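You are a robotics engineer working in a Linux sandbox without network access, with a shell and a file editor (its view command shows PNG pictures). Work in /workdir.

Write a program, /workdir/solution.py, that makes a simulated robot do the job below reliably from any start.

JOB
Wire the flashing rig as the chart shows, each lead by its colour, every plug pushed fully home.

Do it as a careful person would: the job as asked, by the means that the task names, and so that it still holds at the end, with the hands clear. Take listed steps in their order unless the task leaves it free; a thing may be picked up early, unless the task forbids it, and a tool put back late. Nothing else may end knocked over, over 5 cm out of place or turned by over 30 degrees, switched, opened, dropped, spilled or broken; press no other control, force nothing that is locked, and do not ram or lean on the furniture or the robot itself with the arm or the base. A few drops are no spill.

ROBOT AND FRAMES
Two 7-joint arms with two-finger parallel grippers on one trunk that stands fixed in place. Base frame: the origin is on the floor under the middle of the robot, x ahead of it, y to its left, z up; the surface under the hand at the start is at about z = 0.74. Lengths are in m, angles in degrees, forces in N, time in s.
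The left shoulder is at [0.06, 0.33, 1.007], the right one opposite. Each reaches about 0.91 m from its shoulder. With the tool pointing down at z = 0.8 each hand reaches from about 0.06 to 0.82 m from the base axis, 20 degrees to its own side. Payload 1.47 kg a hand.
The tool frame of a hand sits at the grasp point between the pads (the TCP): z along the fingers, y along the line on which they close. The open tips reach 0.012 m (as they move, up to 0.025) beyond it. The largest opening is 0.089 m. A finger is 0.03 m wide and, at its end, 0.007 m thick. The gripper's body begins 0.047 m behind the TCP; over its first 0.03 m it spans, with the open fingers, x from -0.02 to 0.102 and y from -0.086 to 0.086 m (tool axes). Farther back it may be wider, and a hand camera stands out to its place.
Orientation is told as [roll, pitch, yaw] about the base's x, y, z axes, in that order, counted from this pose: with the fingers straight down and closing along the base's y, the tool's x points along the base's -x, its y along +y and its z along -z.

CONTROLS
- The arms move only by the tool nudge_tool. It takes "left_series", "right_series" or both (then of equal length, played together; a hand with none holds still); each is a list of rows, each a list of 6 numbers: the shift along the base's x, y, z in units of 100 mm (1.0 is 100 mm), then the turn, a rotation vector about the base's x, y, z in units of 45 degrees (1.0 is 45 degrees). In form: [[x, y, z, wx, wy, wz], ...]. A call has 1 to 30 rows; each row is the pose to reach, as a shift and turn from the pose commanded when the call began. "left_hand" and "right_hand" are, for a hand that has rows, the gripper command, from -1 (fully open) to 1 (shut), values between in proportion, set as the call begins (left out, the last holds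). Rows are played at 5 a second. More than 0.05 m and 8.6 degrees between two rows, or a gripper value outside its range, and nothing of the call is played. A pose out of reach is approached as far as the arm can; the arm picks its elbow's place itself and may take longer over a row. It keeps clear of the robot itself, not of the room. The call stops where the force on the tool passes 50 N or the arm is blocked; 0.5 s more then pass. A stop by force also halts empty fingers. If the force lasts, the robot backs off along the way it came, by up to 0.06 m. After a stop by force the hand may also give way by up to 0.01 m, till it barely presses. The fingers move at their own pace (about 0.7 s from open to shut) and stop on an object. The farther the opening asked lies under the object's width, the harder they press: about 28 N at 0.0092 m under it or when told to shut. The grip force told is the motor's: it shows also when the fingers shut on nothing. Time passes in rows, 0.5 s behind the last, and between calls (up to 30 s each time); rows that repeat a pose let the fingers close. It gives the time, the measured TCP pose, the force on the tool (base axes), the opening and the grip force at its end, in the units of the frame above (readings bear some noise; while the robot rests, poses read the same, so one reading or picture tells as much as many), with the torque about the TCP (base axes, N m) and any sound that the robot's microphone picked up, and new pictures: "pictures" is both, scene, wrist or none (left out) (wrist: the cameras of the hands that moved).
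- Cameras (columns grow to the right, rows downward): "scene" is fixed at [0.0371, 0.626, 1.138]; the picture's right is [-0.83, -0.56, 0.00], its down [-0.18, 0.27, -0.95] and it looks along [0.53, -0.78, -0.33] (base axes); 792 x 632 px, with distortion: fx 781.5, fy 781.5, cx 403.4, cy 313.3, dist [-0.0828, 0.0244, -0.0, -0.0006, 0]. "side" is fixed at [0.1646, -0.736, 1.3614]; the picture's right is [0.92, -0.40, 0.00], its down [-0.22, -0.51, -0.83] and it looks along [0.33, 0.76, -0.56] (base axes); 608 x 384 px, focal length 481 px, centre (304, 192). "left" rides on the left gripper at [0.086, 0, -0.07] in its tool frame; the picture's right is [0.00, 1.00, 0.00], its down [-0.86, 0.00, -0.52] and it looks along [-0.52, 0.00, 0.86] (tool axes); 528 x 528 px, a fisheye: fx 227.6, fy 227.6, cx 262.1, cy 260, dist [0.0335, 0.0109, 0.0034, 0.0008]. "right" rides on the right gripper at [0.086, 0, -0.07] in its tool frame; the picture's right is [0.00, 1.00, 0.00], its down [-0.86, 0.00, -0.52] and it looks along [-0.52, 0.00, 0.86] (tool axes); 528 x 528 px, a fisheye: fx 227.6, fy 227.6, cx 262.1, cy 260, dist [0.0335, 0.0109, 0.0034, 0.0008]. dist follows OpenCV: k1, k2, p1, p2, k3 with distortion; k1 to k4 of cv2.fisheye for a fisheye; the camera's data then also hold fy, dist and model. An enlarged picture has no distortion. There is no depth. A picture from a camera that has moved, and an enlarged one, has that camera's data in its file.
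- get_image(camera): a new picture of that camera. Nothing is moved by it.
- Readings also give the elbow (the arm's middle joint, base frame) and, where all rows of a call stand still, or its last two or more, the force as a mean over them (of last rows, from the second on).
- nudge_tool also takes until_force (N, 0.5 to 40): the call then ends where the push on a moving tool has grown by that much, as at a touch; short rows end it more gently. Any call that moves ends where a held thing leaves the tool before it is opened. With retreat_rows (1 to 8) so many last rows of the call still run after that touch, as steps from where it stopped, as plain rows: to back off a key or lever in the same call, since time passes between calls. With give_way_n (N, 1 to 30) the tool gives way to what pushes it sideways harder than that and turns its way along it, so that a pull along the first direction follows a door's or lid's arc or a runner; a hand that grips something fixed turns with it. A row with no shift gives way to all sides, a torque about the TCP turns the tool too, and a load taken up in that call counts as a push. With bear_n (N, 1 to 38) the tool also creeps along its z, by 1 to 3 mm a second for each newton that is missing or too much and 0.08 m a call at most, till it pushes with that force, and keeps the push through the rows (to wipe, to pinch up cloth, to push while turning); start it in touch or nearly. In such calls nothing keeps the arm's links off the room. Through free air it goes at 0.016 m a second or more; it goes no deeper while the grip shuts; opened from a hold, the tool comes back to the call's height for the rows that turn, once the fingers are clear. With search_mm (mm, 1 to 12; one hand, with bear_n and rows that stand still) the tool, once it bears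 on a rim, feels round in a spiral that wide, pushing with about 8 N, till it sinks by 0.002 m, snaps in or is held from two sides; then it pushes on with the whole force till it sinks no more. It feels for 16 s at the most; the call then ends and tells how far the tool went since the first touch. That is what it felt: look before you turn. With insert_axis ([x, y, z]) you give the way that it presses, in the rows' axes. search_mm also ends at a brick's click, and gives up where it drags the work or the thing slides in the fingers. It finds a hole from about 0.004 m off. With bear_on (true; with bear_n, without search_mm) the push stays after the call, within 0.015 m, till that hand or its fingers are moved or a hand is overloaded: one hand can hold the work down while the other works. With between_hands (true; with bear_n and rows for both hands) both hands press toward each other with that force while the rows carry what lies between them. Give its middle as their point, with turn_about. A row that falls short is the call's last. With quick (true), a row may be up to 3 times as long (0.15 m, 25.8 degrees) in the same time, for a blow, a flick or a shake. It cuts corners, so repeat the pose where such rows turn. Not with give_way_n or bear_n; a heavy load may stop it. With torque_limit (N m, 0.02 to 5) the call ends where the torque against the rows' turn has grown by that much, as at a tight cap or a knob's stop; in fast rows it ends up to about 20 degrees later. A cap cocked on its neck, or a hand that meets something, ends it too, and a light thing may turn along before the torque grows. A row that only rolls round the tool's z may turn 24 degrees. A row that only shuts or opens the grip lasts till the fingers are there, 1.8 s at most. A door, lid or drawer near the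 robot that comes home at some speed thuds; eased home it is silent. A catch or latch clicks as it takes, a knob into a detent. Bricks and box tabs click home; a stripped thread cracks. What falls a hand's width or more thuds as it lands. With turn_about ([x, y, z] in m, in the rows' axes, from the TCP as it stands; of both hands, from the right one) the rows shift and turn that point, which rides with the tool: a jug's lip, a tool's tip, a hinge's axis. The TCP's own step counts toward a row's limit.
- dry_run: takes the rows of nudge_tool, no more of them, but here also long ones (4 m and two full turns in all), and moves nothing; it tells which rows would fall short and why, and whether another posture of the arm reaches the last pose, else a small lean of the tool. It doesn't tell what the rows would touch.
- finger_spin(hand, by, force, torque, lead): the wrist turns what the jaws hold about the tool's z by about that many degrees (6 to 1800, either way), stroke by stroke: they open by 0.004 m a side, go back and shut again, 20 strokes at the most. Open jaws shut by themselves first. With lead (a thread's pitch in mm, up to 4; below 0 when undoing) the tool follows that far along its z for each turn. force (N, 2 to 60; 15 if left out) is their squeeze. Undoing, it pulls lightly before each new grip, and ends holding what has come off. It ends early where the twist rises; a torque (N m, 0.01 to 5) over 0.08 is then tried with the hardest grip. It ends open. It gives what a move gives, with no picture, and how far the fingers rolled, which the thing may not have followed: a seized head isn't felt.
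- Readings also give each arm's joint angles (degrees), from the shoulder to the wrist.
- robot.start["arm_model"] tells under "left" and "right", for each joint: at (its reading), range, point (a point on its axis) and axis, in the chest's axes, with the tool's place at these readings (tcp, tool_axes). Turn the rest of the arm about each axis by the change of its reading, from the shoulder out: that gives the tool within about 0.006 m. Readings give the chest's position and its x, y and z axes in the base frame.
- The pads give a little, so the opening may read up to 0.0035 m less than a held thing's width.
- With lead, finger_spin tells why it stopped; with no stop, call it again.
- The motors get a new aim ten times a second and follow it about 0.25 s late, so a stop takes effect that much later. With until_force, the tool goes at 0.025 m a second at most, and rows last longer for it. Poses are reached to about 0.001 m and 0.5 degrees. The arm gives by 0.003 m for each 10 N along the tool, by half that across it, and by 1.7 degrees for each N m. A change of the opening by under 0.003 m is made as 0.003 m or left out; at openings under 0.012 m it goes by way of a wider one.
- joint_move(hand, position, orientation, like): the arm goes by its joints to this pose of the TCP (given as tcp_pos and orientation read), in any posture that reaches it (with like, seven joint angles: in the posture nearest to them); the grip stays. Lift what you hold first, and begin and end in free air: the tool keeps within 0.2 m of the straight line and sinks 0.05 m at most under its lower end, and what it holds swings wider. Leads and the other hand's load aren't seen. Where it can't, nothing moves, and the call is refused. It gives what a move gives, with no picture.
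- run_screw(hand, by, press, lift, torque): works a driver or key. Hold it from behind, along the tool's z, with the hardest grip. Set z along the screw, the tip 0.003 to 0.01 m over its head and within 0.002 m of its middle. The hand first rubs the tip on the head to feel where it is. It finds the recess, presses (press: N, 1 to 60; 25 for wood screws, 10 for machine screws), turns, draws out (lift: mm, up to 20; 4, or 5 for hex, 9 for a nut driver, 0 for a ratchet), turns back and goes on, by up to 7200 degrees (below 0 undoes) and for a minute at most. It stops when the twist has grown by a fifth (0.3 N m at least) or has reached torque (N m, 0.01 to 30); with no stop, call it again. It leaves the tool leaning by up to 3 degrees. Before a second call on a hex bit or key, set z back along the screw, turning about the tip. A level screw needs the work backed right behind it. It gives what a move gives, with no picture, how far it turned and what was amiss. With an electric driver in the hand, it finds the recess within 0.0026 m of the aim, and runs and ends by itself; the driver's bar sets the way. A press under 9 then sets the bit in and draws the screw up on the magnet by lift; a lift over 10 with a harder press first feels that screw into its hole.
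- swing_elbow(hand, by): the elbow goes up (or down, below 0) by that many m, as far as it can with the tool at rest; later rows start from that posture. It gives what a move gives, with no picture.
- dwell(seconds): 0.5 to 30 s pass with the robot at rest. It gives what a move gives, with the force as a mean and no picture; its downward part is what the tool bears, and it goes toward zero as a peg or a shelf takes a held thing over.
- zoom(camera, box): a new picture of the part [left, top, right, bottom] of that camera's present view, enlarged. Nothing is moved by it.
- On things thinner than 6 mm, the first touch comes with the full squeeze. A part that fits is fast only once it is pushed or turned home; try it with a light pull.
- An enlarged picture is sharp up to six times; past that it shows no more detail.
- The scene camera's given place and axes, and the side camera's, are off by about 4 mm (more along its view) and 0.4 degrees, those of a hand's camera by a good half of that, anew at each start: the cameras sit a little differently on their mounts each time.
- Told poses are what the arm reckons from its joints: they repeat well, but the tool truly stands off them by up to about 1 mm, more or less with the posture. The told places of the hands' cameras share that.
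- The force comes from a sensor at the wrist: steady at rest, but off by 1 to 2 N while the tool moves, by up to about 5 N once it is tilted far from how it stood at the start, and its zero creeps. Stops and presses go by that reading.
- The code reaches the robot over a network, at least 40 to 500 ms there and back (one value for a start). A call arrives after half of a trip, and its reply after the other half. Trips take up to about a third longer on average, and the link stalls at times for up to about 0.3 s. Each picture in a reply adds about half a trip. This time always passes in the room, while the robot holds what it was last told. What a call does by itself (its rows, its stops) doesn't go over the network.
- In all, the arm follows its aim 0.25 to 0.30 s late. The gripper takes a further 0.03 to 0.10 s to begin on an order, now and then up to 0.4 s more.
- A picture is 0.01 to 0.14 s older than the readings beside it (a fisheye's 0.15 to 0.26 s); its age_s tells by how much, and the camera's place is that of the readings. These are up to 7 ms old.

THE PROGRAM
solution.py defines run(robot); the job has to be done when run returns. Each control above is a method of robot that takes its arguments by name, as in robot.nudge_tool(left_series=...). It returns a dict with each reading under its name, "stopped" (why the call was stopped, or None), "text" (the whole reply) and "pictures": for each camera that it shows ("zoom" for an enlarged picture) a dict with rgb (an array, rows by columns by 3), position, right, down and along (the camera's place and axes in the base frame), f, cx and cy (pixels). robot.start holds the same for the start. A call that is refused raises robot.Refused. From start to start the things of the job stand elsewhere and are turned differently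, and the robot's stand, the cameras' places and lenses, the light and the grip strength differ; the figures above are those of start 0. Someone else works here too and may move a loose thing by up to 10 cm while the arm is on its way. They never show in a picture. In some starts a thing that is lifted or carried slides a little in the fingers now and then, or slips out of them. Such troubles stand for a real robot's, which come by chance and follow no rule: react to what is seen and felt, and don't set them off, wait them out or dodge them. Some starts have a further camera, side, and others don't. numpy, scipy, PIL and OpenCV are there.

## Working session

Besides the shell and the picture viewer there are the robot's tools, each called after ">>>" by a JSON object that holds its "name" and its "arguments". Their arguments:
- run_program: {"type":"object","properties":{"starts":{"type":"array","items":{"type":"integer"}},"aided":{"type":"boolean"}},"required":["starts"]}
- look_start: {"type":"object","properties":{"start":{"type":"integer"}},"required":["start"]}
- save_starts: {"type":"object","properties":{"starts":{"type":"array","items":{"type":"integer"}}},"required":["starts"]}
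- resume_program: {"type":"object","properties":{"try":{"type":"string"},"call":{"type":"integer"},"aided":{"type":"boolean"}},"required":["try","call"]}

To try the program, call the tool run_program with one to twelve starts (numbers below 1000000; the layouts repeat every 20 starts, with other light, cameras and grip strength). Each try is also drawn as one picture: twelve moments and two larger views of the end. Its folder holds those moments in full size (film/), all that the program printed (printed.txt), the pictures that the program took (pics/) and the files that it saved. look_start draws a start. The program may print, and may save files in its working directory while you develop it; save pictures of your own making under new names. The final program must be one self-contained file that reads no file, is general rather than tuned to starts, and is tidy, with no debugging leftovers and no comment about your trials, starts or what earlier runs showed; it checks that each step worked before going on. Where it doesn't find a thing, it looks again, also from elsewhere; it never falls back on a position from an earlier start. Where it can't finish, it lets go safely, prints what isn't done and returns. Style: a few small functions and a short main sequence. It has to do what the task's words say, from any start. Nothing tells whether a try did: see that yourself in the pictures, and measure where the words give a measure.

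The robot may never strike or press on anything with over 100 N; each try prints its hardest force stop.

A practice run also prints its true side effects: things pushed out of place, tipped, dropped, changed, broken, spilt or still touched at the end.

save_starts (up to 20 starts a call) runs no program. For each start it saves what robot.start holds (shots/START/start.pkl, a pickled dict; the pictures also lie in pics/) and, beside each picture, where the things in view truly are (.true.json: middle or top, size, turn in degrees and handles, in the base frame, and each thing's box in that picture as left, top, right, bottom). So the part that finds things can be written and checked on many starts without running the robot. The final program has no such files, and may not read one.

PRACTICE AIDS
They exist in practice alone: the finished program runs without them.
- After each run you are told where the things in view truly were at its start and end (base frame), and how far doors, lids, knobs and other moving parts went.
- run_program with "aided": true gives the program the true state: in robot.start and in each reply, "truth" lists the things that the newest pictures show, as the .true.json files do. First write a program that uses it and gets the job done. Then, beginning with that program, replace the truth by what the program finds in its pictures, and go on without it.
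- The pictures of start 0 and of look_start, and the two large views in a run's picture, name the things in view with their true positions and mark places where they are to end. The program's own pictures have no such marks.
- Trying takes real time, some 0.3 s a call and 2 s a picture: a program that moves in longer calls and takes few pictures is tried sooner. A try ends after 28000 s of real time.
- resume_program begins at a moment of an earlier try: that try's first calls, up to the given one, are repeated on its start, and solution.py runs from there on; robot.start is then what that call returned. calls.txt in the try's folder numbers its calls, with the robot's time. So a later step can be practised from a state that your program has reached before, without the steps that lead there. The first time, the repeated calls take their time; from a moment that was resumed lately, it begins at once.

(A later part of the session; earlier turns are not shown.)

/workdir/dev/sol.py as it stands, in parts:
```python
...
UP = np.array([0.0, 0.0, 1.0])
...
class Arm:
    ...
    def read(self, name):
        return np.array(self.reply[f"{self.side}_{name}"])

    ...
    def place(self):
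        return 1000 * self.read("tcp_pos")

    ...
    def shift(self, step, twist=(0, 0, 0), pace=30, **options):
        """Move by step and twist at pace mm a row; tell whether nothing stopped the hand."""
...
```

```bash
cd /workdir; sed -n 205,318p runs/019_start31/log.txt | cut -c1-215
```

```text
   150 nudge l t=268.9 [1.5, 0.4, 0.2, 0.1, -0.1, -0.0] {'until_force': 8} p [530.2, 206.3, 811.8] o [0.3, 0.0, -1.3] F [-13.5, -0.2, 3.8] w 0.0208 q7 -136.2  
   151 nudge l t=270.1 [0.8, 0.7, -36.1, -0.3, 0.0, 0.1] {'until_force': 8} p [530.4, 206.2, 812.0] o [0.4, -0.1, -1.4] F [-1.1, 0.1, 1.4] w 0.0208 q7 -136.0 stopped in row 1 (left hand): the force on the tool chang
   152 nudge l t=271.5 [0.0, 0.0, -0.3, -0.4, 0.1, 0.2] {'until_force': 8} p [530.2, 206.4, 811.3] o [-0.3, 0.0, -1.3] F [-1.3, 0.0, 1.4] w 0.0208 q7 -136.4  
   153 nudge l t=272.8 [0.0, 0.0, 0.0, 0.0, 0.0, 0.0] {'left_hand': 0.53} p [530.2, 206.3, 811.3] o [-0.3, 0.0, -1.3] F [-1.2, 0.2, 1.3] w 0.0208 q7 -136.4  
   154 nudge l t=275.8 [-45.2, 1.7, 0.0, 0.3, -0.0, 0.1] {'until_force': 8} p [485.7, 207.7, 811.0] o [0.1, 0.3, -1.3] F [0.1, 0.0, 0.0] w 0.0208 q7 -135.5  
   155 nudge l t=278.1 [-0.7, 0.3, -35.3, -0.1, -0.3, 0.1] {'until_force': 8} p [484.3, 207.1, 783.1] o [0.4, 0.0, -1.3] F [0.0, 0.6, 2.0] w 0.0208 q7 -131.8 stopped in row 3 (left hand): the force on the tool chang
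   156 nudge l t=280.4 [0.0, 0.0, 28.6, -0.4, 0.0, 0.1] {'until_force': 8} p [484.3, 207.4, 811.3] o [0.1, 0.3, -1.2] F [0.1, 0.0, -0.1] w 0.0208 q7 -134.7  
   157 nudge l t=281.9 [0.0, 0.0, 0.0, 0.0, 0.0, 0.0] {'left_hand': 0.64} p [484.2, 207.4, 811.2] o [0.1, 0.3, -1.2] F [-0.1, 0.1, 0.1] w 0.0159 q7 -134.7  
   158 nudge l t=284.7 [-40.2, 1.4, 0.0, -0.1, -0.3, -0.0] {'until_force': 8} p [444.3, 208.7, 811.0] o [-0.3, -0.1, -1.2] F [0.0, 0.0, -0.1] w 0.0159 q7 -134.5  
   159 nudge l t=287.3 [-0.3, 0.1, -35.3, 0.3, 0.1, -0.0] {'until_force': 8} p [443.6, 209.5, 776.5] o [0.4, -0.2, -1.3] F [0.1, 0.6, 0.7] w 0.0157 q7 -130.6  
   160 nudge l t=290.8 [-0.0, -0.0, -11.0, 0.0, 0.0, 0.0] {'until_force': 3} p [444.0, 208.6, 771.4] o [0.4, -0.1, -1.3] F [0.1, 0.0, 0.1] w 0.0159 q7 -129.7 stopped in row 14 (left hand): the force on the tool chan
   161 nudge l t=292.2 [0.0, 0.0, 2.0, 0.0, 0.0, 0.0]  p [444.1, 209.1, 773.2] o [0.4, -0.1, -1.3] F [0.3, -0.1, -0.2] w 0.0159 q7 -130.0  
   162 nudge l t=293.5 [-0.1, -0.3, 0.5, -0.4, 0.1, 0.1] {'until_force': 8} p [444.2, 208.8, 773.4] o [-0.3, 0.0, -1.3] F [0.1, 0.2, 0.0] w 0.0159 q7 -130.6  
   163 nudge l t=295.1 [0.0, 0.0, 0.0, 0.0, 0.0, 0.0] {'left_hand': 1.0} p [444.2, 208.9, 773.5] o [-0.3, 0.0, -1.3] F [-0.1, 0.1, 0.2] w 0.0027 q7 -130.6  
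   164 nudge l t=297.8 [0.0, 0.0, 38.2, 0.3, -0.0, 0.1] {'until_force': 8} p [444.0, 208.3, 811.5] o [0.1, 0.2, -1.3] F [-0.1, -0.1, -0.1] w 0.0027 q7 -134.5  
   165 nudge l t=302.3 [-8.6, -81.8, 0.2, -0.1, -0.2, 1.1] {'until_force': 8} p [435.2, 127.1, 812.1] o [0.0, -0.4, -0.4] F [0.1, 0.2, 0.1] w 0.0027 q7 -123.3  
== draw_clear  None
!! pick_up red Miss('the hand was stopped on its way')
>> lay_down red
   166 nudge l t=304.1 [-15.0, 0.1, -0.0, 0.0, 0.0, 0.0] {'until_force': 15} p [420.6, 127.0, 812.1] o [0.0, -0.4, -0.4] F [0.1, 0.2, 0.2] w 0.0027 q7 -123.3  
   167 nudge l t=309.2 [-0.0, -0.0, -46.4, 0.0, 0.0, 0.0] {'until_force': 4} p [420.3, 126.7, 774.5] o [0.0, -0.4, -0.4] F [0.1, 0.3, 1.8] w 0.0027 q7 -118.1 stopped in row 22 (left hand): the force on the tool chan
   168 nudge l t=310.9 [0.0, 0.0, 0.0, 0.0, 0.0, 0.0] {'left_hand': 0.53} p [420.2, 126.5, 774.7] o [0.0, -0.4, -0.3] F [-0.2, -1.2, 1.4] w 0.0208 q7 -118.1  
   169 nudge l t=313.5 [0.0, 0.0, 90.3, 0.0, 0.0, 0.0]  p [420.0, 126.8, 864.3] o [0.0, -0.4, -0.4] F [0.3, 0.2, 0.0] w 0.0208 q7 -126.1  
   170 nudge l t=315.5 [0.0, 0.0, 0.0, 0.0, 0.0, 0.0] {'left_hand': -1.0} p [420.1, 126.8, 864.3] o [0.0, -0.4, -0.1] F [0.1, 0.2, 0.0] w 0.0883 q7 -125.9  
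== lay_down red None
   171 nudge l t=317.3 [74.5, -0.4, 0.7, 0.0, 0.4, 0.1]  p [494.3, 126.4, 864.9] o [-0.2, 0.1, -0.1] F [0.0, 0.0, 0.1] w 0.0883 q7 -129.6  
   172 nudge l t=320.2 [0.3, 0.0, -43.2, 0.2, -0.1, 0.1] {'until_force': 8} p [494.1, 126.8, 821.4] o [-0.2, 0.1, -0.1] F [0.1, 0.0, 0.4] w 0.0883 q7 -126.5  
   173 zoom [203, 256, 321, 374] cam in hand [-84.72  -0.19  70.15] [148.72  -0.1   89.96] 
== measure_socket BOARD JIG PLUS [S(0.95,[546.1 126.3 771.7],-0.4), S(0.91,[545.9 126.3 771.7],-0.4)]
== rear red S(0.13,[517.6 125.9 771.7],-0.4) gap 14.51
== inspect_socket red BOARD JIG PLUS [S(0.91,[545.9 126.3 771.7],-0.4), None]
   174 nudge l t=322.3 [0.0, 0.0, 43.6, 0.0, 0.0, 0.0]  p [494.7, 126.7, 865.4] o [0.2, 0.1, -0.1] F [0.1, 0.3, 0.1] w 0.0883 q7 -130.1  
   175 nudge l t=323.9 [-3.8, -0.4, 36.3, -0.2, -0.1, 0.1]  p [491.3, 126.2, 901.4] o [0.2, 0.0, 0.3] F [0.1, 0.2, 0.2] w 0.0883 q7 -131.8  
   176 zoom [137, 76, 387, 326] cam in hand [-84.71  -0.51  70.2 ] [148.76  -0.06  89.97] 
== scan_for_plugs red [S(0.95,[484.8 127.6 751.7],-22.0)]
   177 nudge l t=326.5 [-6.5, 1.4, -36.4, -0.2, 0.0, -22.3]  p [484.4, 127.6, 865.6] o [-0.1, -0.1, -22.1] F [0.1, 0.3, 0.2] w 0.0883 q7 -148.7  
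   178 nudge l t=328.9 [0.4, -0.0, -29.9, 0.1, 0.1, 0.1] {'until_force': 8} p [484.8, 127.8, 835.7] o [-0.1, -0.1, -22.0] F [0.1, 0.4, 0.2] w 0.0883 q7 -146.4  
   179 zoom [205, 193, 319, 307] cam in hand [-84.78   0.2   69.85] [148.83  -0.14  89.89] 
== close red S(0.66,[485.1 127.2 751.7],-22.2) off [ 0.34 -0.39  0.  ]
   180 nudge l t=331.0 [0.0, 0.0, 29.3, 0.0, 0.0, 0.0]  p [485.0, 128.1, 864.8] o [-0.1, -0.1, -22.0] F [0.0, 0.1, 0.1] w 0.0883 q7 -148.7  
   181 nudge l t=333.1 [5.9, 128.2, 36.9, 0.1, 0.1, 22.0]  p [490.9, 256.2, 902.1] o [0.0, 0.4, 0.1] F [0.0, -0.1, 0.1] w 0.0883 q7 -145.8  
   182 zoom [138, 78, 387, 326] cam in hand [-85.09  -0.45  69.71] [148.77  -0.12  89.9 ] 
== scan_for_plugs red [S(0.89,[483.6 127.6 751.7],-22.4)]
   183 nudge l t=336.0 [-7.3, -128.6, -37.1, -0.1, -0.4, -22.5]  p [483.4, 127.2, 864.5] o [0.0, -0.4, -22.2] F [0.0, 0.4, 0.2] w 0.0883 q7 -148.7  
   184 nudge l t=338.4 [0.2, 0.4, -28.8, 0.2, 0.4, -0.2] {'until_force': 8} p [483.8, 127.6, 835.4] o [0.0, -0.3, -22.6] F [0.0, 0.1, 0.1] w 0.0883 q7 -146.9  
   185 zoom [205, 193, 320, 307] cam in hand [-84.6   -0.16  70.14] [148.84  -0.16  89.92] 
== close red S(0.66,[485.3 126.9 751.7],-22.2) off [ 1.79 -0.67  0.  ]
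   186 nudge l t=340.4 [0.0, 0.0, 29.6, 0.0, 0.0, 0.0]  p [484.0, 127.6, 865.0] o [0.0, -0.1, -22.6] F [0.0, 0.3, 0.2] w 0.0883 q7 -149.6  
   187 nudge l t=342.6 [6.9, -131.3, 36.7, 0.0, 0.1, 22.6]  p [490.9, -3.8, 902.2] o [0.0, 0.4, 0.1] F [-0.1, 0.3, 0.2] w 0.0883 q7 -119.3  
   188 zoom [138, 78, 387, 326] cam in hand [-85.09  -0.15  70.01] [148.74  -0.12  89.89] 
== scan_for_plugs red [S(0.91,[484.9 127.3 751.7],-22.2)]
   189 nudge l t=345.4 [-6.0, 131.1, -37.2, -0.1, -0.4, -22.3]  p [485.0, 127.4, 864.8] o [0.1, -0.1, -22.1] F [0.1, 0.3, 0.3] w 0.0883 q7 -149.5  
   190 nudge l t=347.7 [-0.1, -0.1, -29.1, -0.1, 0.1, -0.1] {'until_force': 8} p [484.4, 127.1, 835.6] o [0.1, -0.1, -22.1] F [0.1, 0.5, 0.5] w 0.0883 q7 -147.0  
   191 zoom [206, 194, 320, 308] cam in hand [-85.02   0.09  70.05] [148.79  -0.08  89.98] 
== close red S(0.67,[485.1 127.3 751.7],-22.3) off [ 0.2  -0.03  0.  ]
   192 nudge l t=349.8 [0.0, 0.0, 29.4, 0.0, 0.0, 0.0]  p [484.6, 127.1, 865.1] o [0.1, -0.2, -22.1] F [-0.1, 0.2, 0.1] w 0.0883 q7 -149.4  
   193 nudge l t=351.7 [-103.7, -0.8, 36.6, -0.1, 0.2, 22.1]  p [381.5, 126.6, 902.1] o [-0.3, 0.1, -0.4] F [0.0, 0.2, 0.0] w 0.0883 q7 -124.1  
   194 zoom [138, 76, 387, 325] cam in hand [-85.13  -0.16  70.05] [148.78  -0.04  89.9 ] 
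== scan_for_plugs red [S(0.93,[484.7 127.5 751.7],-20.5)]
   195 nudge l t=354.3 [103.2, 0.9, -37.1, 0.3, -0.2, -20.1]  p [484.0, 127.6, 864.6] o [0.2, 0.0, -20.4] F [0.1, 0.1, -0.1] w 0.0883 q7 -149.7  
   196 nudge l t=356.7 [0.7, -0.1, -28.9, -0.2, 0.1, -0.1] {'until_force': 8} p [484.5, 126.6, 835.7] o [0.2, 0.0, -20.4] F [-0.1, 0.1, 0.2] w 0.0883 q7 -147.0  
   197 zoom [206, 193, 320, 307] cam in hand [-84.83   0.28  70.  ] [148.81  -0.09  89.95] 
== close red S(0.69,[485.3 127.4 751.7],-22.3) off [ 0.57 -0.05  0.  ]
== find_plug red S(0.69,[485.3 127.4 751.7],-22.3)
   198 nudge l t=359.1 [0.0, 0.0, 0.0, 0.0, 0.0, 0.0] {'left_hand': 0.53} p [484.5, 126.7, 835.8] o [0.2, 0.0, -20.4] F [0.0, 0.3, 0.1] w 0.0213 q7 -147.0  
   199 nudge l t=360.5 [-2.9, 2.2, 0.0, -0.2, 0.1, -1.9] {'until_force': 8} p [482.3, 129.2, 835.9] o [-0.3, 0.1, -22.6] F [-0.1, 0.3, 0.1] w 0.0213 q7 -150.0  
   200 nudge l t=364.1 [-0.7, -0.3, -60.2, 0.2, -0.2, 0.3] {'until_force': 8} p [480.8, 129.0, 775.1] o [0.1, -0.1, -22.1] F [0.1, 0.0, 0.5] w 0.0213 q7 -143.7  
   201 nudge l t=365.9 [-0.0, -0.0, -11.0, 0.0, 0.0, 0.0] {'until_force': 3} p [480.7, 129.1, 775.1] o [0.0, 0.0, -22.1] F [-0.6, 0.9, 1.9] w 0.0213 q7 -143.7 stopped in row 6 (left hand): the force on the tool chan
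   202 nudge l t=367.2 [0.0, 0.0, 2.0, 0.0, 0.0, 0.0]  p [481.7, 129.6, 777.5] o [0.1, -0.1, -22.1] F [0.0, 0.1, 0.1] w 0.0213 q7 -143.9  
   203 nudge l t=368.6 [-0.1, -0.7, 0.5, -0.1, 0.1, -0.2] {'until_force': 8} p [481.3, 128.1, 777.4] o [0.1, -0.1, -22.1] F [-0.1, 0.1, -0.1] w 0.0213 q7 -143.7  
   204 nudge l t=370.2 [0.0, 0.0, 0.0, 0.0, 0.0, 0.0] {'left_hand': 1.0} p [481.2, 128.2, 777.4] o [0.1, -0.1, -22.1] F [0.0, 0.3, 0.1] w 0.0119 q7 -143.8  
   205 zoom [203, 245, 325, 367] cam in hand [-84.67   0.01  70.15] [148.85  -0.09  89.91] 
== pick_up red G(reach=[ 32.04  -0.17 -25.8 ],top=[ -0.7   26.95 122.49])
   206 nudge l t=373.1 [0.0, 0.0, 34.3, -0.1, 0.1, -0.0] {'until_force': 8} p [480.9, 128.6, 812.1] o [-0.3, 0.2, -22.1] F [0.0, 0.3, -0.3] w 0.0119 q7 -146.9  
   207 nudge l t=375.1 [23.0, -1.8, -0.4, 0.3, -0.3, 21.7] {'until_force': 8} p [504.3, 126.9, 811.6] o [0.1, -0.1, -0.8] F [-0.1, 0.2, 0.0] w 0.0119 q7 -128.6  
   208 nudge l t=376.9 [-0.4, -0.1, -14.1, -0.1, 0.1, 0.4] {'until_force': 8} p [503.4, 126.4, 797.7] o [0.1, -0.2, -0.3] F [0.0, 0.2, 0.1] w 0.0119 q7 -126.8  
   209 zoom [202, 257, 324, 380] cam in hand [-84.86  -0.02  70.  ] [148.81  -0.09  89.92] 
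== slide 0.66 0.01
== line_up red BOARD JIG PLUS [G(reach=[ 31.92  -0.19 -25.87],top=[ -0.7   26.95 122.49]), S(0.82,[545.7 126.3 771.7],-0.4)]
   210 nudge l t=378.8 [7.9, 0.4, -0.2, -0.1, 0.2, -0.1] {'until_force': 8} p [512.1, 126.7, 797.1] o [-0.2, 0.3, -0.3] F [-0.2, 0.3, 0.0] w 0.0119 q7 -127.5  
   211 nudge l t=380.2 [-0.8, 0.1, 0.4, 0.2, -0.3, -0.1] {'until_force': 8} p [511.1, 126.6, 797.8] o [0.1, -0.2, -0.3] F [-0.1, 0.1, 0.0] w 0.0119 q7 -127.1  
>> push red
   212 nudge l t=382.0 [6.0, -0.0, 0.0, 0.0, 0.0, 0.0]  p [516.7, 127.0, 797.2] o [0.1, -0.1, -0.4] F [-0.4, -0.5, -1.5] w 0.0119 q7 -128.0  
   213 nudge l t=383.6 [3.0, -0.1, -0.3, 0.0, 0.0, 0.0]  p [518.3, 126.7, 797.2] o [0.1, 0.0, -0.4] F [-3.8, 0.2, 1.2] w 0.0119 q7 -128.1  
   214 nudge l t=385.2 [3.0, -0.0, 0.2, 0.0, 0.0, 0.0]  p [521.0, 127.0, 797.3] o [0.1, 0.1, -0.4] F [-4.6, 0.2, 1.4] w 0.0119 q7 -128.3  
   215 nudge l t=386.7 [3.0, -0.0, 0.3, 0.0, 0.0, 0.0]  p [522.6, 126.9, 797.5] o [0.2, 0.4, -0.4] F [-7.4, 0.2, 1.2] w 0.0119 q7 -128.5  
   216 nudge l t=388.3 [3.0, -0.0, 0.2, 0.0, 0.0, 0.0]  p [523.6, 126.6, 797.6] o [0.3, 0.6, -0.4] F [-11.0, 1.8, 3.1] w 0.0119 q7 -128.6  
   217 nudge l t=389.9 [3.0, 0.3, 0.6, 0.0, 0.0, 0.0]  p [524.9, 126.6, 797.7] o [0.4, 0.8, -0.4] F [-14.7, 2.6, 4.2] w 0.0119 q7 -128.8  
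   218 nudge l t=391.4 [3.0, 0.5, 0.7, 0.0, 0.0, 0.0]  p [527.4, 126.9, 797.7] o [0.3, 0.9, -0.6] F [-13.7, 0.8, 1.6] w 0.0119 q7 -129.1  
   219 nudge l t=393.0 [3.0, 0.1, 0.3, 0.0, 0.0, 0.0]  p [529.1, 126.7, 797.6] o [0.4, 1.0, -0.5] F [-16.5, 1.9, 3.4] w 0.0119 q7 -129.1  ['heard: snap']
   220 nudge l t=394.5 [3.0, 0.3, 0.7, 0.0, 0.0, 0.0]  p [538.4, 126.1, 797.8] o [-0.1, 0.4, -0.8] F [-2.5, -3.8, -5.0] w 0.0124 q7 -129.7  
   221 nudge l t=395.9 [-1.0, -0.8, -1.0, 0.0, 0.0, 0.0]  p [538.4, 126.0, 797.7] o [0.0, 0.2, -0.6] F [-1.6, -2.2, -3.5] w 0.0124 q7 -129.4  
   222 nudge l t=397.2 [-0.6, -0.5, -0.7, 0.0, 0.0, 0.0]  p [538.3, 126.0, 797.7] o [0.0, 0.1, -0.6] F [-1.6, -1.9, -2.8] w 0.0124 q7 -129.2  
== push red 24.63
== insert red BOARD JIG PLUS None
   223 nudge l t=398.8 [0.0, 0.0, 0.0, 0.0, 0.0, 0.0] {'left_hand': 0.53} p [539.6, 126.7, 798.8] o [0.0, 0.1, -0.6] F [-0.1, 0.1, 0.2] w 0.0213 q7 -129.4  
   224 nudge l t=401.0 [0.0, 0.0, 66.2, 0.0, 0.0, 0.0]  p [539.4, 126.3, 865.0] o [0.0, 0.1, -0.6] F [0.0, 0.2, 0.0] w 0.0213 q7 -133.7  
   225 nudge l t=402.8 [0.0, 0.0, 0.0, 0.0, 0.0, 0.0] {'left_hand': -1.0} p [539.5, 126.4, 864.9] o [0.0, 0.1, -0.6] F [0.2, 0.2, -0.1] w 0.0888 q7 -133.7  
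   226 nudge l t=404.3 [-44.9, 0.0, 0.1, -0.0, -0.1, 0.6]  p [494.1, 127.1, 865.1] o [0.1, -0.1, -0.1] F [0.1, 0.3, 0.1] w 0.0888 q7 -132.9  
   227 nudge l t=407.3 [0.5, -0.7, -43.4, -0.1, 0.1, 0.1] {'until_force': 8} p [494.4, 125.7, 821.4] o [0.1, -0.1, -0.1] F [0.2, 0.2, 0.3] w 0.0888 q7 -129.0  
   228 zoom [205, 256, 323, 374] cam in hand [-84.98  -0.23  69.95] [148.8   -0.05  89.96] 
== measure_socket BOARD JIG PLUS [S(0.95,[556.3 125.1 771.7],-3.1), S(0.49,[556.5 125.1 771.7],-3.1)]
== rear red S(0.96,[543.1 125.1 771.7],-3.1) gap -0.75
== inspect_socket red BOARD JIG PLUS [S(0.95,[556.3 125.1 771.7],-3.1), 0]
== connect red BOARD JIG PLUS True
>> connect black DC SUPPLY MINUS
   229 nudge l t=409.5 [0.0, 0.0, 43.6, 0.0, 0.0, 0.0]  p [495.1, 126.3, 865.0] o [0.1, -0.1, -0.1] F [-0.1, 0.0, 0.0] w 0.0888 q7 -133.2  
   230 nudge l t=412.1 [-105.1, 114.3, 135.0, -0.1, 0.1, 0.1]  p [389.5, 240.3, 1000.3] o [-0.1, 0.0, 0.5] F [0.2, 0.0, 0.0] w 0.0888 q7 -135.9  
   231 joint l t=413.1  {'position': [0.39, 0.24059857348383162, 1.0]} p [390.5, 240.9, 1000.2] o [-0.1, 0.0, 0.0] F [-0.2, 0.1, 0.2] w 0.0888 q7 -133.3  
   232 nudge l t=415.5 [104.4, -0.3, -135.2, 0.1, 0.0, 0.0]  p [494.1, 240.2, 864.8] o [0.0, 0.1, -0.1] F [0.0, 0.1, 0.0] w 0.0888 q7 -139.0  
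   233 nudge l t=418.4 [0.8, 0.4, -43.1, -0.0, -0.1, 0.1] {'until_force': 8} p [495.0, 240.7, 821.3] o [0.0, 0.1, -0.1] F [-0.1, 0.1, 0.4] w 0.0888 q7 -136.0  
   234 zoom [203, 256, 322, 374] cam in hand [-85.22  -0.25  69.95] [148.75  -0.09  89.97] 
!! measure_socket DC SUPPLY MINUS Miss('the socket is not where it was sighted')
!! inspect_socket black DC SUPPLY MINUS Miss('the socket is not where it was sighted')
```

```bash
cd /workdir; python3 - <<'E'
import glob,re,numpy as np
allr=[]
for run in sorted(glob.glob('runs/02[123]_*')):
    d={'l':[],'r':[]}; H={}
    for l in open(run+'/log.txt'):
        if "until_force': 3" in l:
            m=re.match(r'   \d+ nudge (\w).* p \[(.*?)\]',l); d[m[1]].append(float(m[2].split(',')[2]))
    print(run[5:],d)
    for v in d.values(): allr+=[x-v[0] for x in v[1:]]
print(np.percentile(allr,[0,5,50,95,100]))
E
cat > tmp/exp_touch.py <<'E'

def run(robot):
    class A(Arm):
        def __init__(s, robot, side):
            s.robot, s.side, s.reply, s.snapped = robot, side, robot.start, False
    arm = A(robot, "right")
    start = arm.place.copy()
    for k in range(120):
        ok = arm.shift(-11 * UP, pace=0.5, until_force=3)
        if k < 2 or 'limit' in (arm.reply['stopped'] or ''):
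            print(k, arm.place, arm.read('force'), arm.reply['text'][:900])
        arm.shift(start + np.random.default_rng(k).uniform(-0.5, 0.5, 3) - arm.place)
    arm.shift(90 * UP)
E
cat dev/sol.py tmp/exp_touch.py > solution.py
```

```text
021_start36 {'l': [771.5, 771.4, 771.1, 771.4, 771.2], 'r': [771.6, 771.9, 771.7]}
021_start37 {'l': [771.2, 771.4, 771.0, 771.1, 771.0], 'r': [771.2, 771.2, 771.3]}
021_start39 {'l': [771.3, 771.1, 771.0, 771.0, 770.9], 'r': [771.3, 771.5, 771.2, 771.6]}
021_start40 {'l': [771.2, 771.1, 771.0], 'r': [771.1, 771.2, 771.2, 771.1, 771.3]}
021_start41 {'l': [771.1, 771.0, 771.2, 771.1, 771.1], 'r': [770.8, 771.1, 771.0, 771.0]}
021_start42 {'l': [771.4, 771.4, 771.4], 'r': [771.1, 771.4, 771.2, 771.6, 771.2]}
021_start43 {'l': [772.0, 772.0, 772.1, 772.6, 772.4], 'r': [771.1, 771.0, 771.2]}
021_start44 {'l': [771.3, 771.5, 771.5], 'r': [771.4, 771.6, 771.6, 771.7, 771.5, 771.4, 771.3]}
022_start45 {'l': [771.5, 771.3, 771.3, 771.2], 'r': [771.1, 770.9, 771.1, 771.2]}
022_start46 {'l': [771.4, 771.6, 771.7, 771.3, 771.3], 'r': [771.5, 771.3, 771.3]}
022_start47 {'l': [771.2, 771.4, 771.2, 771.3, 771.4], 'r': [771.5, 771.3, 771.3]}
022_start48 {'l': [771.3, 771.3, 771.2, 771.4, 771.1], 'r': [771.4, 771.5, 771.4]}
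022_start49 {'l': [771.4, 771.3, 771.4, 771.1, 771.5, 771.4], 'r': [771.4, 771.4]}
022_start50 {'l': [771.2, 771.2, 771.5, 771.1, 771.3], 'r': [771.3, 771.4, 771.3]}
022_start51 {'l': [771.2, 771.4, 771.5, 771.5, 771.2], 'r': [771.1, 771.1, 771.2]}
022_start52 {'l': [772.2, 771.5, 771.5, 771.7, 771.7], 'r': [771.2, 771.2, 771.3]}
022_start53 {'l': [771.3, 771.1, 771.4, 771.6, 771.4, 771.4], 'r': [771.2, 771.2]}
022_start54 {'l': [771.5, 771.6, 771.6], 'r': [771.3, 771.7, 771.9, 771.5, 771.5]}
022_start55 {'l': [771.5, 771.5, 771.4, 771.6], 'r': [770.7, 770.9, 770.8, 770.9]}
022_start58 {'l': [771.4, 771.2, 771.2, 771.3, 771.2], 'r': [771.3, 771.2, 771.4]}
023_start56 {'l': [771.4, 771.2, 771.4, 771.2, 771.1], 'r': [772.3, 771.9, 771.7]}
023_start57 {'l': [771.5, 771.6, 771.4, 771.3, 771.5], 'r': [771.8, 771.5, 771.7]}
023_start59 {'l': [771.4, 771.6, 771.5, 771.7], 'r': [771.2, 771.2, 771.2, 771.2]}
023_start60 {'l': [771.3, 771.5, 771.6], 'r': [771.2, 770.9, 771.0, 771.1, 771.3]}
023_start61 {'l': [771.4, 771.6, 771.4, 771.4], 'r': [771.5, 771.6, 771.3, 771.4]}
023_start62 {'l': [771.1, 771.3, 771.2], 'r': [771.2, 771.1, 771.0, 771.1, 771.2]}
023_start63 {'l': [771.6, 771.6, 771.7, 771.8, 771.7], 'r': [771.3, 771.3, 771.3]}
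023_start64 {'l': [771.0, 771.4, 771.4], 'r': [771.6, 771.6, 771.4, 771.4, 771.3]}
023_start65 {'l': [771.4, 771.5, 771.4, 771.1, 771.3, 771.4], 'r': [770.9, 771.1, 770.9, 771.1]}
023_start70 {'l': [771.1, 771.2, 771.3, 771.2, 771.1], 'r': [771.1, 771.2, 771.2]}
023_start74 {'l': [771.3, 771.3, 771.0], 'r': [771.8, 771.5, 771.4, 771.0, 771.3]}
023_start75 {'l': [771.1, 771.4, 771.2, 771.3], 'r': [771.2, 771.2, 771.3, 771.2]}
[-0.8 -0.4  0.   0.3  0.6]
```

>>> {"name": "resume_program", "arguments": {"try": "023_start74", "call": 335}}

```text
start 74: the program ran to its end; ended at 1149 s after 241 calls; force stops 4, the hardest at 50 N; side effects: none; picture: runs/024_start74/film.png
truly, at the start (base frame, m): red lead middle [0.283, 0.135, 0.749]; red plug middle [0.38, 0.181, 0.752], turned -90.0 degrees; red plug middle [0.38, 0.089, 0.752], turned -90.0 degrees; black lead middle [0.284, -0.005, 0.749]; black plug middle [0.38, 0.041, 0.752], turned -90.0 degrees; black plug middle [0.38, -0.051, 0.752], turned -90.0 degrees; yellow lead middle [0.284, -0.145, 0.749]; yellow plug middle [0.38, -0.099, 0.752], turned -90.0 degrees; yellow plug middle [0.38, -0.191, 0.752], turned -90.0 degrees; white lead middle [0.284, -0.285, 0.749]; white plug middle [0.378, -0.239, 0.751], turned -90.0 degrees; white plug middle [0.378, -0.331, 0.751], turned -90.0 degrees; bench supply middle [0.492, 0.13, 0.785], turned -90.0 degrees; service box middle [0.492, -0.19, 0.774], turned -90.0 degrees; mini computer middle [0.492, -0.303, 0.774], turned -90.0 degrees; board jig middle [0.492, -0.038, 0.778], turned -90.0 degrees
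truly, at the end (base frame, m): red lead middle [0.341, 0.052, 0.76]; red plug middle [0.432, 0.129, 0.772], turned -89.0 degrees; red plug middle [0.432, -0.025, 0.772], turned -91.0 degrees; black lead middle [0.337, 0.055, 0.759]; black plug middle [0.432, 0.089, 0.772], turned -90.0 degrees; black plug middle [0.432, 0.017, 0.772], turned -90.0 degrees; yellow lead middle [0.336, -0.126, 0.759]; yellow plug middle [0.432, -0.088, 0.772], turned -90.0 degrees; yellow plug middle [0.431, -0.166, 0.772], turned -89.0 degrees; white lead middle [0.284, -0.285, 0.749]; white plug middle [0.378, -0.239, 0.751], turned -90.0 degrees; white plug middle [0.378, -0.331, 0.751], turned -90.0 degrees; service box middle [0.494, -0.189, 0.774], turned -90.0 degrees; mini computer middle [0.493, -0.303, 0.774], turned -90.0 degrees; brown work mat middle [0.382, -0.075, 0.747], turned -90.0 degrees; board jig middle [0.494, -0.038, 0.778], turned -90.0 degrees
0081, 0.5711, 1.174]
right_tcp_pos: [0.3742, -0.2392, 0.7712]
right_orientation: [-0.1, 0.1, 0.3]
right_force: [-0.5, 0.3, 0.8]
right_wrist_torque: [-0.07, -0.08, -0.02]
right_grip_width: 0.0243
right_gripper_force: 0.0
right_joint angles: [99.8, -25.8, -91.7, 154.7, -49.4, 35.0, -128.6]
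right_elbow: [0.134, -0.448, 1.2701]
right joints allow a turn about the tool's z of: [330.0, -60.0]
chest position: [0.0001, -0.0, 1.007]
chest axes: [[1.0, 0.0, 0.0001], [0.0, 1.0, 0.0], [-0.0001, 0.0, 1.0]]
stops so far: 2, the hardest at 50 N
stopped in row 13 (right hand): the force on the tool passed its limit at 
92 [ 374.3 -239.4  771. ] [-0.7  0.   0.8] time_s: 1018.1
left_tcp_pos: [0.3903, 0.4001, 0.9998]
left_orientation: [-0.1, -0.1, -0.1]
left_force: [-0.1, -0.9, -0.2]
left_wrist_torque: [0.14, -0.01, 0.02]
left_grip_width: 0.0887
left_gripper_force: 0.1
left_joint angles: [67.8, -61.6, -53.9, 133.1, -45.3, 93.0, -148.5]
left_elbow: [0.007, 0.571, 1.1738]
right_tcp_pos: [0.3743, -0.2394, 0.771]
right_orientation: [-0.1, 0.1, 0.3]
right_force: [-0.7, 0.0, 0.8]
right_wrist_torque: [-0.03, -0.11, -0.02]
right_grip_width: 0.0243
right_gripper_force: 0.2
right_joint angles: [99.9, -25.6, -91.9, 154.7, -49.2, 34.9, -128.8]
right_elbow: [0.1341, -0.4471, 1.2701]
right joints allow a turn about the tool's z of: [330.0, -60.0]
chest position: [0.0002, -0.0, 1.007]
chest axes: [[1.0, 0.0, 0.0], [0.0, 1.0, 0.0], [0.0, 0.0, 1.0]]
stops so far: 3, the hardest at 50 N
stopped in row 14 (right hand): the force on the tool passed its limit at 50 N 
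109 [ 374.7 -239.3  771. ] [-0.5  0.1  0.3] time_s: 1098.6
left_tcp_pos: [0.3904, 0.4001, 0.9998]
left_orientation: [-0.1, -0.1, -0.1]
left_force: [-0.5, -0.9, -0.4]
left_wrist_torque: [0.15, -0.06, 0.02]
left_grip_width: 0.0887
left_gripper_force: 0.1
left_joint angles: [67.8, -61.6, -53.9, 133.1, -45.3, 93.0, -148.5]
left_elbow: [0.0069, 0.5709, 1.1738]
right_tcp_pos: [0.3747, -0.2393, 0.771]
right_orientation: [-0.1, 0.1, 0.3]
right_force: [-0.5, 0.1, 0.3]
right_wrist_torque: [-0.03, -0.09, -0.02]
right_grip_width: 0.0243
right_gripper_force: 0.0
right_joint angles: [100.1, -25.1, -91.9, 154.7, -48.5, 34.6, -129.3]
right_elbow: [0.134, -0.4451, 1.2721]
right joints allow a turn about the tool's z of: [330.0, -60.0]
chest position: [0.0002, -0.0, 1.007]
chest axes: [[1.0, 0.0, 0.0], [0.0, 1.0, 0.0], [0.0, 0.0, 1.0]]
stops so far: 4, the hardest at 50 N
stopped in row 13 (right hand): the force on the tool passed its limit at 50
```

```bash
cd /workdir; grep -n "stopped in\|^[0-9]* \[" runs/024_start74/printed.txt | cut -c1-500
```

```text
1:0 [ 374.7 -238.8  771.2] [-0.8  1.   0.2] time_s: 582.3
21:stopped in row 15 (right hand): the force on the tool changed by as much as was asked; the commanded pose now
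22:1 [ 374.8 -239.6  771.1] [-0.9  0.8  0.6] time_s: 586.9
42:stopped in row 13 (right hand): the force on the tool changed by as much as was asked; the commanded pose now lies on
43:29 [ 374.8 -239.8  771.2] [-0.8  0.5  0.5] time_s: 718.8
64:stopped in row 13 (right hand): the force on the tool passed its limit at 50 N (th
65:87 [ 374.2 -239.2  771.2] [-0.5  0.3  0.8] time_s: 994.4
86:stopped in row 13 (right hand): the force on the tool passed its limit at 
87:92 [ 374.3 -239.4  771. ] [-0.7  0.   0.8] time_s: 1018.1
108:stopped in row 14 (right hand): the force on the tool passed its limit at 50 N 
109:109 [ 374.7 -239.3  771. ] [-0.5  0.1  0.3] time_s: 1098.6
130:stopped in row 13 (right hand): the force on the tool passed its limit at 50 
```

```bash
cd /workdir; cat > tmp/exp_touch.py <<'E'

def run(robot):
    class A(Arm):
        def __init__(s, robot, side):
            s.robot, s.side, s.reply, s.snapped = robot, side, robot.start, False
    arm = A(robot, "right")
    start = arm.place.copy() - UP
    rng = np.random.default_rng(1); said = False
    for pace, depth, uf in ((0.5, 11, 3), (0.2, 5.5, 3), (1.0, 11, 3), (0.5, 11, 1.5)):
        n = 0; z = []
        for k in range(150):
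            ok = arm.shift(-depth * UP, pace=pace, until_force=uf)
            z.append(arm.place[2])
            if 'limit' in (arm.reply['stopped'] or ''):
                n += 1
                print(arm.reply['stopped'][60:100] if said else arm.reply['stopped']); said = True
            arm.shift(start + rng.uniform(-0.5, 0.5, 3) - arm.place)
        print(pace, uf, 'spikes', n, 'z', np.percentile(z, [0, 50, 100]))
    arm.shift(90 * UP)
E
cat dev/sol.py tmp/exp_touch.py > solution.py
```

```text
(no output)
```

>>> {"name": "resume_program", "arguments": {"try": "023_start74", "call": 335}}

```text
start 74: the program ran to its end; ended at 3422 s after 1201 calls; force stops 32, the hardest at 50 N; side effects: none; picture: runs/025_start74/film.png
truly, at the start (base frame, m): red lead middle [0.283, 0.135, 0.749]; red plug middle [0.38, 0.181, 0.752], turned -90.0 degrees; red plug middle [0.38, 0.089, 0.752], turned -90.0 degrees; black lead middle [0.284, -0.005, 0.749]; black plug middle [0.38, 0.041, 0.752], turned -90.0 degrees; black plug middle [0.38, -0.051, 0.752], turned -90.0 degrees; yellow lead middle [0.284, -0.145, 0.749]; yellow plug middle [0.38, -0.099, 0.752], turned -90.0 degrees; yellow plug middle [0.38, -0.191, 0.752], turned -90.0 degrees; white lead middle [0.284, -0.285, 0.749]; white plug middle [0.378, -0.239, 0.751], turned -90.0 degrees; white plug middle [0.378, -0.331, 0.751], turned -90.0 degrees; bench supply middle [0.492, 0.13, 0.785], turned -90.0 degrees; service box middle [0.492, -0.19, 0.774], turned -90.0 degrees; mini computer middle [0.492, -0.303, 0.774], turned -90.0 degrees; board jig middle [0.492, -0.038, 0.778], turned -90.0 degrees
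truly, at the end (base frame, m): red lead middle [0.342, 0.051, 0.76]; red plug middle [0.433, 0.128, 0.772], turned -89.0 degrees; red plug middle [0.433, -0.024, 0.772], turned -91.0 degrees; black lead middle [0.338, 0.053, 0.759]; black plug middle [0.433, 0.088, 0.772], turned -89.0 degrees; black plug middle [0.433, 0.017, 0.772], turned -90.0 degrees; yellow lead middle [0.336, -0.126, 0.759]; yellow plug middle [0.432, -0.087, 0.772], turned -91.0 degrees; yellow plug middle [0.431, -0.166, 0.772], turned -88.0 degrees; white lead middle [0.285, -0.285, 0.749]; white plug middle [0.378, -0.238, 0.751], turned -90.0 degrees; white plug middle [0.378, -0.331, 0.751], turned -89.0 degrees; service box middle [0.494, -0.188, 0.774], turned -89.0 degrees; mini computer middle [0.495, -0.303, 0.774], turned -90.0 degrees; brown work mat middle [0.383, -0.075, 0.747], turned -90.0 degrees; board jig middle [0.495, -0.038, 0.778], turned -91.0 degrees
stopped in row 13 (right hand): the force on the tool passed its limit at 50 N (the readings are from after the stop); the commanded pose is now the measured one
 its limit at 50 N (the readings are fro
 its limit at 50 N (the readings are fro
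 its limit at 50 N (the readings are fro
 its limit at 50 N (the readings are fro
 its limit at 50 N (the readings are fro
 its limit at 50 N (the readings are fro
0.5 3 spikes 7 z [771.  771.2 771.5]
 its limit at 50 N (the readings are fro
 its limit at 50 N (the readings are fro
 its limit at 50 N (the readings are fro
 its limit at 50 N (the readings are fro
 its limit at 50 N (the readings are fro
 its limit at 50 N (the readings are fro
 its limit at 50 N (the readings are fro
 its limit at 50 N (the readings are fro
 its limit at 50 N (the readings are fro
0.2 3 spikes 9 z [770.9 771.2 771.5]
its limit at 50 N (the readings are from
its limit at 50 N (the readings are from
its limit at 50 N (the readings are from
its limit at 50 N (the readings are from
its limit at 50 N (the readings are from
its limit at 50 N (the readings are from
its limit at 50 N (the readings are from
its limit at 50 N (the readings are from
its limit at 50 N (the readings are from
its limit at 50 N (the readings are from
its limit at 50 N (the readings are from
its limit at 50 N (the readings are from
its limit at 50 N (the readings are from
its limit at 50 N (the readings are from
its limit at 50 N (the readings are from
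1.0 3 spikes 15 z [770.9 771.2 771.5]
 its limit at 50 N (the readings are fro
0.5 1.5 spikes 1 z [770.8 771.1 771.4]
```

```bash
cd /workdir; ls runs/023_start74/film; ls start0/pics; ls tmp/*chart* dev/*chart* 2>/dev/null | head
```

```text
00_0s.png
01_38s.png
02_62s.png
03_100s.png
04_141s.png
05_197s.png
06_249s.png
07_350s.png
08_484s.png
09_632s.png
10_701s.png
11_805s.png
000_left.json
000_left.png
000_right.json
000_right.png
000_scene.json
000_scene.png
000_side.json
000_side.png
```

View /workdir/runs/023_start70/film.png

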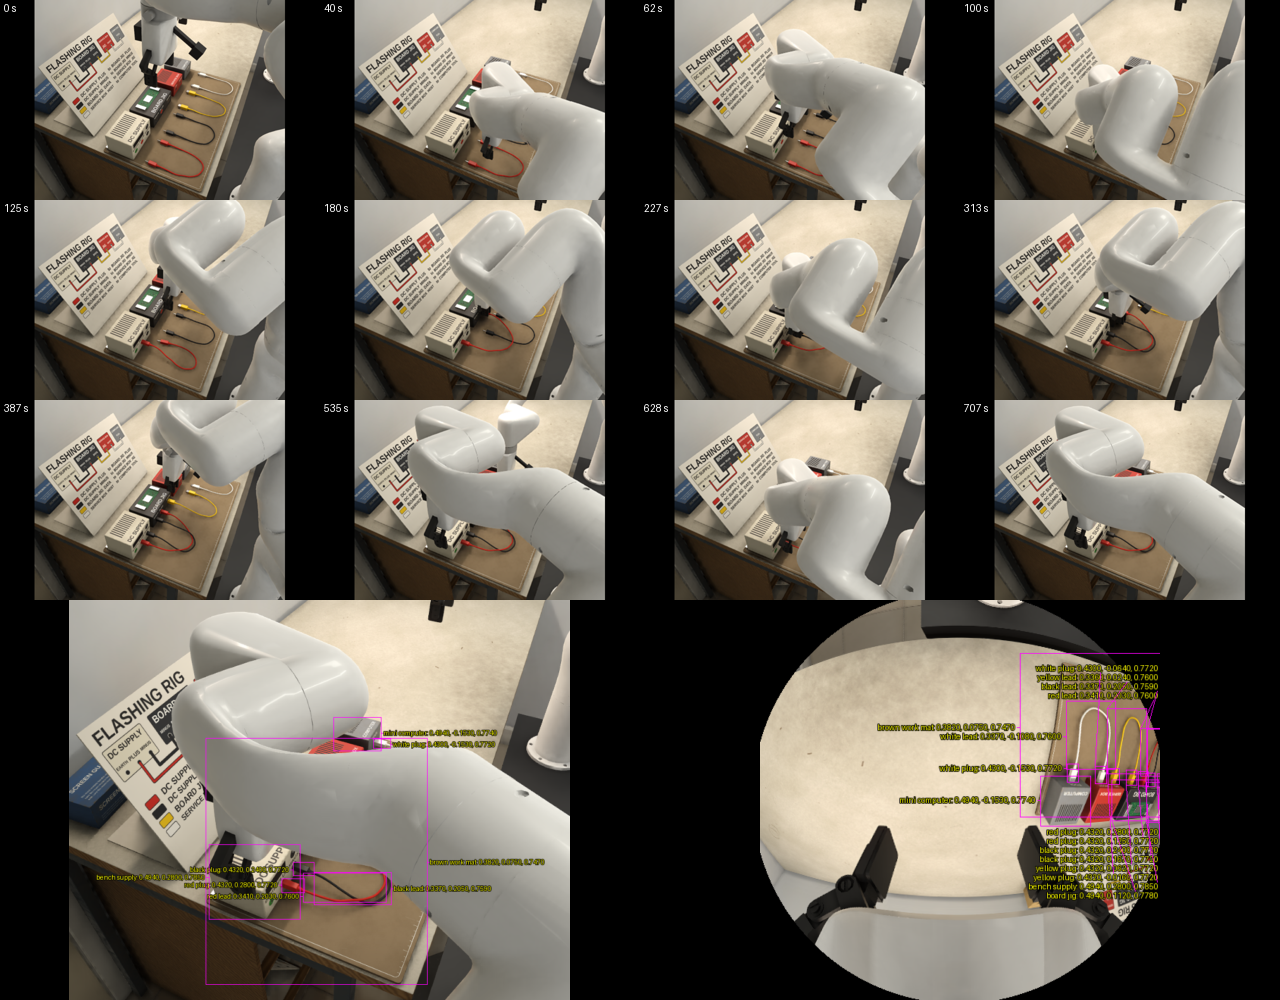

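```bash
cd /workdir; sed -n 1,330p dev/sol.py | sed -n '14,62p;120,165p;205,290p'; python3 -m pyflakes dev/sol.py 2>&1 | head; wc -l dev/sol.py
```

```text
Socket = namedtuple("Socket", "name letters face ring hole")
Sighting = namedtuple("Sighting", "score point yaw")
Grasp = namedtuple("Grasp", "top tip rear reach")

CREAM, DARK, RED, GREY, BLACK = (140, 125, 103), (36, 32, 30), (135, 28, 18), (70, 66, 61), (22, 17, 12)
MAT, METAL, LIGHT_INK = (112, 95, 75), (165, 158, 150), (180, 165, 145)
GLARE = 30  # how much white a bright light adds to a plug's colour

# The chart: each lead's plug, then its left and its right socket (a name ends in the socket's label).
CHART = (
    (Plug("red", (185, 50, 45), 12, 12, 14, (4, 4)),
     Socket("DC SUPPLY PLUS", (31.3, 8.7), CREAM, RED, None),
     Socket("BOARD JIG PLUS", (31.3, 8.7), DARK, RED, None)),
    (Plug("black", (60, 59, 59), 12, 12, 14, (4, 4)),
     Socket("DC SUPPLY MINUS", (33.7, 7.7), CREAM, BLACK, None),
     Socket("BOARD JIG MINUS", (33.7, 7.7), DARK, BLACK, None)),
    (Plug("yellow", (210, 175, 62), 15, 13, 13, (12, 8)),
     Socket("BOARD JIG DATA", (32.2, 8.8), DARK, None, (12.8, 8.8)),
     Socket("SERVICE BOX JIG", (18.9, 8.8), RED, None, (12.8, 8.8))),
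    (Plug("white", (210, 205, 197), 16, 10, 9, (12, 4.5)),
     Socket("SERVICE BOX HOST", (33.1, 8.8), RED, None, (13, 5.4)),
     Socket("COMPUTER TOOL", (33.4, 8.8), GREY, None, (13, 5.4))),
)
SOCKETS = [socket for _, *ends in CHART for socket in ends]
PALETTE = [MAT] + [plug.colour for plug, *_ in CHART]

UP = np.array([0.0, 0.0, 1.0])
BODY = 28             # length of a plug's body
OUTLINE = 60          # length of the drawing of a plug and the start of its cable
SOCKET_RISE = 26      # height of the sockets over the mat
NOMINAL_MAT = 746     # first guess of the mat's height
FINGER_REACH = 25     # how far the nearly shut fingertips reach below the TCP
HAND_FRONT = 22       # room that the hand needs ahead of the TCP
FULL_OPENING = 88.9
FINGER_PLAY = 9       # how much wider than a plug the fingers open
GRIP_BACK = 18        # the TCP grips this far behind the front of a plug's body
STAND_OFF = 10        # gap between tip and socket while they are lined up
CARRY_RISE = 66       # height of the TCP over the mat while carrying
TRAVEL_HEIGHT = 865   # height of the TCP at which the fingers clear the boxes
PARKING = 400         # how far to its side an idle hand waits
RIM_FORCE, PUSH_FORCE = 12, 42
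GIVE = 0.5            # mm that the arm gives for each N of push
CALIBRATION_POSES = (((-40, 0, 100), 0, 0), ((-110, 0, 55), 0, 0), ((-50, 0, 70), 0, 12), ((-50, 0, 70), 0, -12),
                     ((-50, 0, 60), 25, 0), ((-50, 0, 60), -25, 0), ((-45, 0, 45), 0, 0))
SURVEY_SHIFTS = ((0, 0), (-70, 70), (50, -50))
PLUG_SEARCH = ((0, 0, 0), (0, 130, 0), (0, -130, 0), (-110, 0, 0), (-110, 130, 0), (-110, -130, 0))
ELBOW_OUT = [90, -45, -75, 135, -55, 68, -130]
SPARE_GRIPS = ((-42, 12), (22, 21), (-24, 21), (-65, 16))  # how far ahead of the plug's middle, and how wide
ATTEMPTS, MOST_PUSHES = 8, 4

def detail(image, res):
    """Band-pass an image's logarithm, which removes exposure, colour cast and soft shadows."""
    image = np.log(image + 15)
    return with_grain(cv2.GaussianBlur(image, (0, 0), 0.7) - cv2.GaussianBlur(image, (0, 0), 3 / res))


def colour_gap(image, colour):
    """How unlike this colour each pixel is; being brighter counts little and, for shadows, being darker even less."""
    gap = np.log((image + 3) / np.float32(np.add(colour, 3)))
    brighter = gap.mean(-1, keepdims=True)
    return np.linalg.norm(gap - np.minimum(0.7 * brighter, 0.9 * brighter), axis=-1)


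def mat_colour(image):
    """The mat's colour in this picture: the median of the third of the pixels that look most like it."""
    pixels = image[::8, ::8].reshape(-1, 3)
    return np.median(pixels[np.argsort(colour_gap(pixels, MAT))[:len(pixels) // 3]], axis=0)


def summit(values):
    """The index of the largest value, to a fraction."""
    k = int(np.argmax(values))
    if not 0 < k < len(values) - 1:
        return k
    before, top, after = values[k - 1:k + 2]
    return k + 0.5 * (before - after) / min(before - 2 * top + after, -1e-12)


def best_fit(scores, res):
    """The best score of a template match, and its offset (across, down) from the patch's centre."""
    row, col = np.unravel_index(np.argmax(scores), scores.shape)
    at = np.array([summit(scores[row]), summit(scores[:, col])])
    return scores[row, col], (at - (np.array(scores.shape[::-1]) - 1) / 2) * res


def best(sightings):
    return max(sightings, key=lambda sighting: sighting.score)


def correlate(image, template):
    return cv2.matchTemplate(image, template, cv2.TM_CCOEFF_NORMED)


def shrink(drawing, res):
    """A drawing made at 10 pixels a mm, at res mm a pixel."""
    image = detail(view.patch(centre, right, -UP, size, res), res)
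    score, (across, down) = best_fit(correlate(image, socket_template(socket, res, part)), res)
    return Sighting(score, view.at_height(centre + right * across - UP * down, centre[2]) - rise, yaw)


def scan_for_socket(view, socket, centre, reach, part):
    """The best match of the socket within reach of centre."""
    planes = np.arange(-reach, reach + 1, 20)
    return best(match_socket(view, socket, centre + [x, 0, 0], 0, (reach, 20), 0.8, part) for x in planes)


def face_yaw(view, point):
    """The yaw of a box's face: the one at which its edges and letters come out level."""
    yaws = np.arange(-30, 31)
    faces = (view.patch(point - 3 * UP, -heading(yaw)[1], -UP, (44, 56), 0.3) for yaw in yaws)
    return yaws[0] + summit([np.sum(np.diff(np.log(face + 15), axis=0).mean(1) ** 2) for face in faces])


def measure_socket(view, socket, guess, rises=(0,)):
    """The socket's place in a close view: by its label, which tells it from the others, and exactly by its hole.

    While its height is unsure, the label is tried at each of these rises over the guess.
    """
    rough = scan_for_socket(view, socket, guess, 20, LABEL_ONLY).point
    yaw = face_yaw(view, rough)
    rough = best(match_socket(view, socket, view.at_height(rough, rough[2] + rise), yaw, (4, 4), 0.4, LABEL_ONLY)
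                 for rise in rises).point
    labels = {other: match_socket(view, other, rough, yaw, (4, 4), 0.4, LABEL_ONLY) for other in SOCKETS}
    if labels[socket].score < max(0.55, *(label.score for label in labels.values())):
        raise Miss("the socket is not where it was sighted")
    return labels[socket], match_socket(view, socket, labels[socket].point, yaw, (3, 3), 0.2, HOLE_ONLY)


# ---------------------------------------------------------------- finding plugs

def plug_pixels(image, ground, plug):
    """For each pixel, from -1 to 1, how much more it looks like this plug than like the mat or another lead."""
    def nearest(colours):
        return np.min([colour_gap(image, np.minimum(colour * ground / MAT, 255)) for colour in colours], axis=0)

    others = [colour for colour in PALETTE if colour != plug.colour]
    return with_grain(np.tanh((nearest(others) - nearest([plug.colour, np.add(plug.colour, GLARE)])) / 0.1))


def plug_template(plug, lean, res):
    """The plug's outline, pointing right, for a line of sight with this lean; its metal nose may show or not."""
    drawing = np.zeros((10 * round(plug.width + 14), 10 * OUTLINE), np.float32)
    end = BODY / 2
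    for ends, (width, height), value in (((0, end + plug.nose), plug.nose_size, 0.4),
                                         ((0.8 - end, end - 0.8), (plug.width, plug.height), 1),
                                         ((-end - 10, 0), (6.5, 3), 1),
                                         ((-end - 30, 0), (4, 3), 1)):
        corners = [np.array([x, y * width]) + lean * z * height for x, y, z in product(ends, (-0.5, 0.5), (-0.5, 0.5))]
        outline = cv2.convexHull(np.int32(np.array(corners) * 10 + np.array(drawing.shape[::-1]) / 2))
        cv2.fillConvexPoly(drawing, outline, value)
    return shrink(drawing, res)


def plug_scores(view, plug, centre, yaw, play, res, length=OUTLINE):
    """How well the plug's outline, or this length of its rear, fits at each place up to play away from centre."""
    ahead, left = heading(yaw)
    sight = centre - view.eye
    template = plug_template(plug, np.array([sight @ ahead, sight @ left]) / -sight[2], res)[:, :round(length / res)]
    size = (length + 2 * play, plug.width + 14 + 2 * play)
    image = view.patch(centre + ahead * (length - OUTLINE) / 2, ahead, left, size, res)
    return correlate(plug_pixels(image, view.ground, plug), template)


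def match_plug(view, plug, guess, yaw, play, res, length=OUTLINE):
    score, offset = best_fit(plug_scores(view, plug, guess, yaw, play, res, length), res)
    return Sighting(score, guess + offset @ heading(yaw), yaw)


def measure_plug(view, plug, guess, yaw, res):
    """The middle of the plug's body and its yaw, near a guess of both."""
    for step, play in ((5, 10), (1.5, 4)):
        fits = [match_plug(view, plug, guess, yaw + step * k, play, res) for k in range(-3, 4)]
        peak = summit([fit.score for fit in fits])
        score, guess, _ = fits[round(peak)]
        yaw += step * (peak - 3)
    return Sighting(score, guess, yaw)


def scan_for_plugs(view, plug, centre, reach, far_x):
    """All plugs of this kind that lie within about reach of centre and short of far_x."""
    rough = []
python3.13: No module named pyflakes
710 dev/sol.py
```

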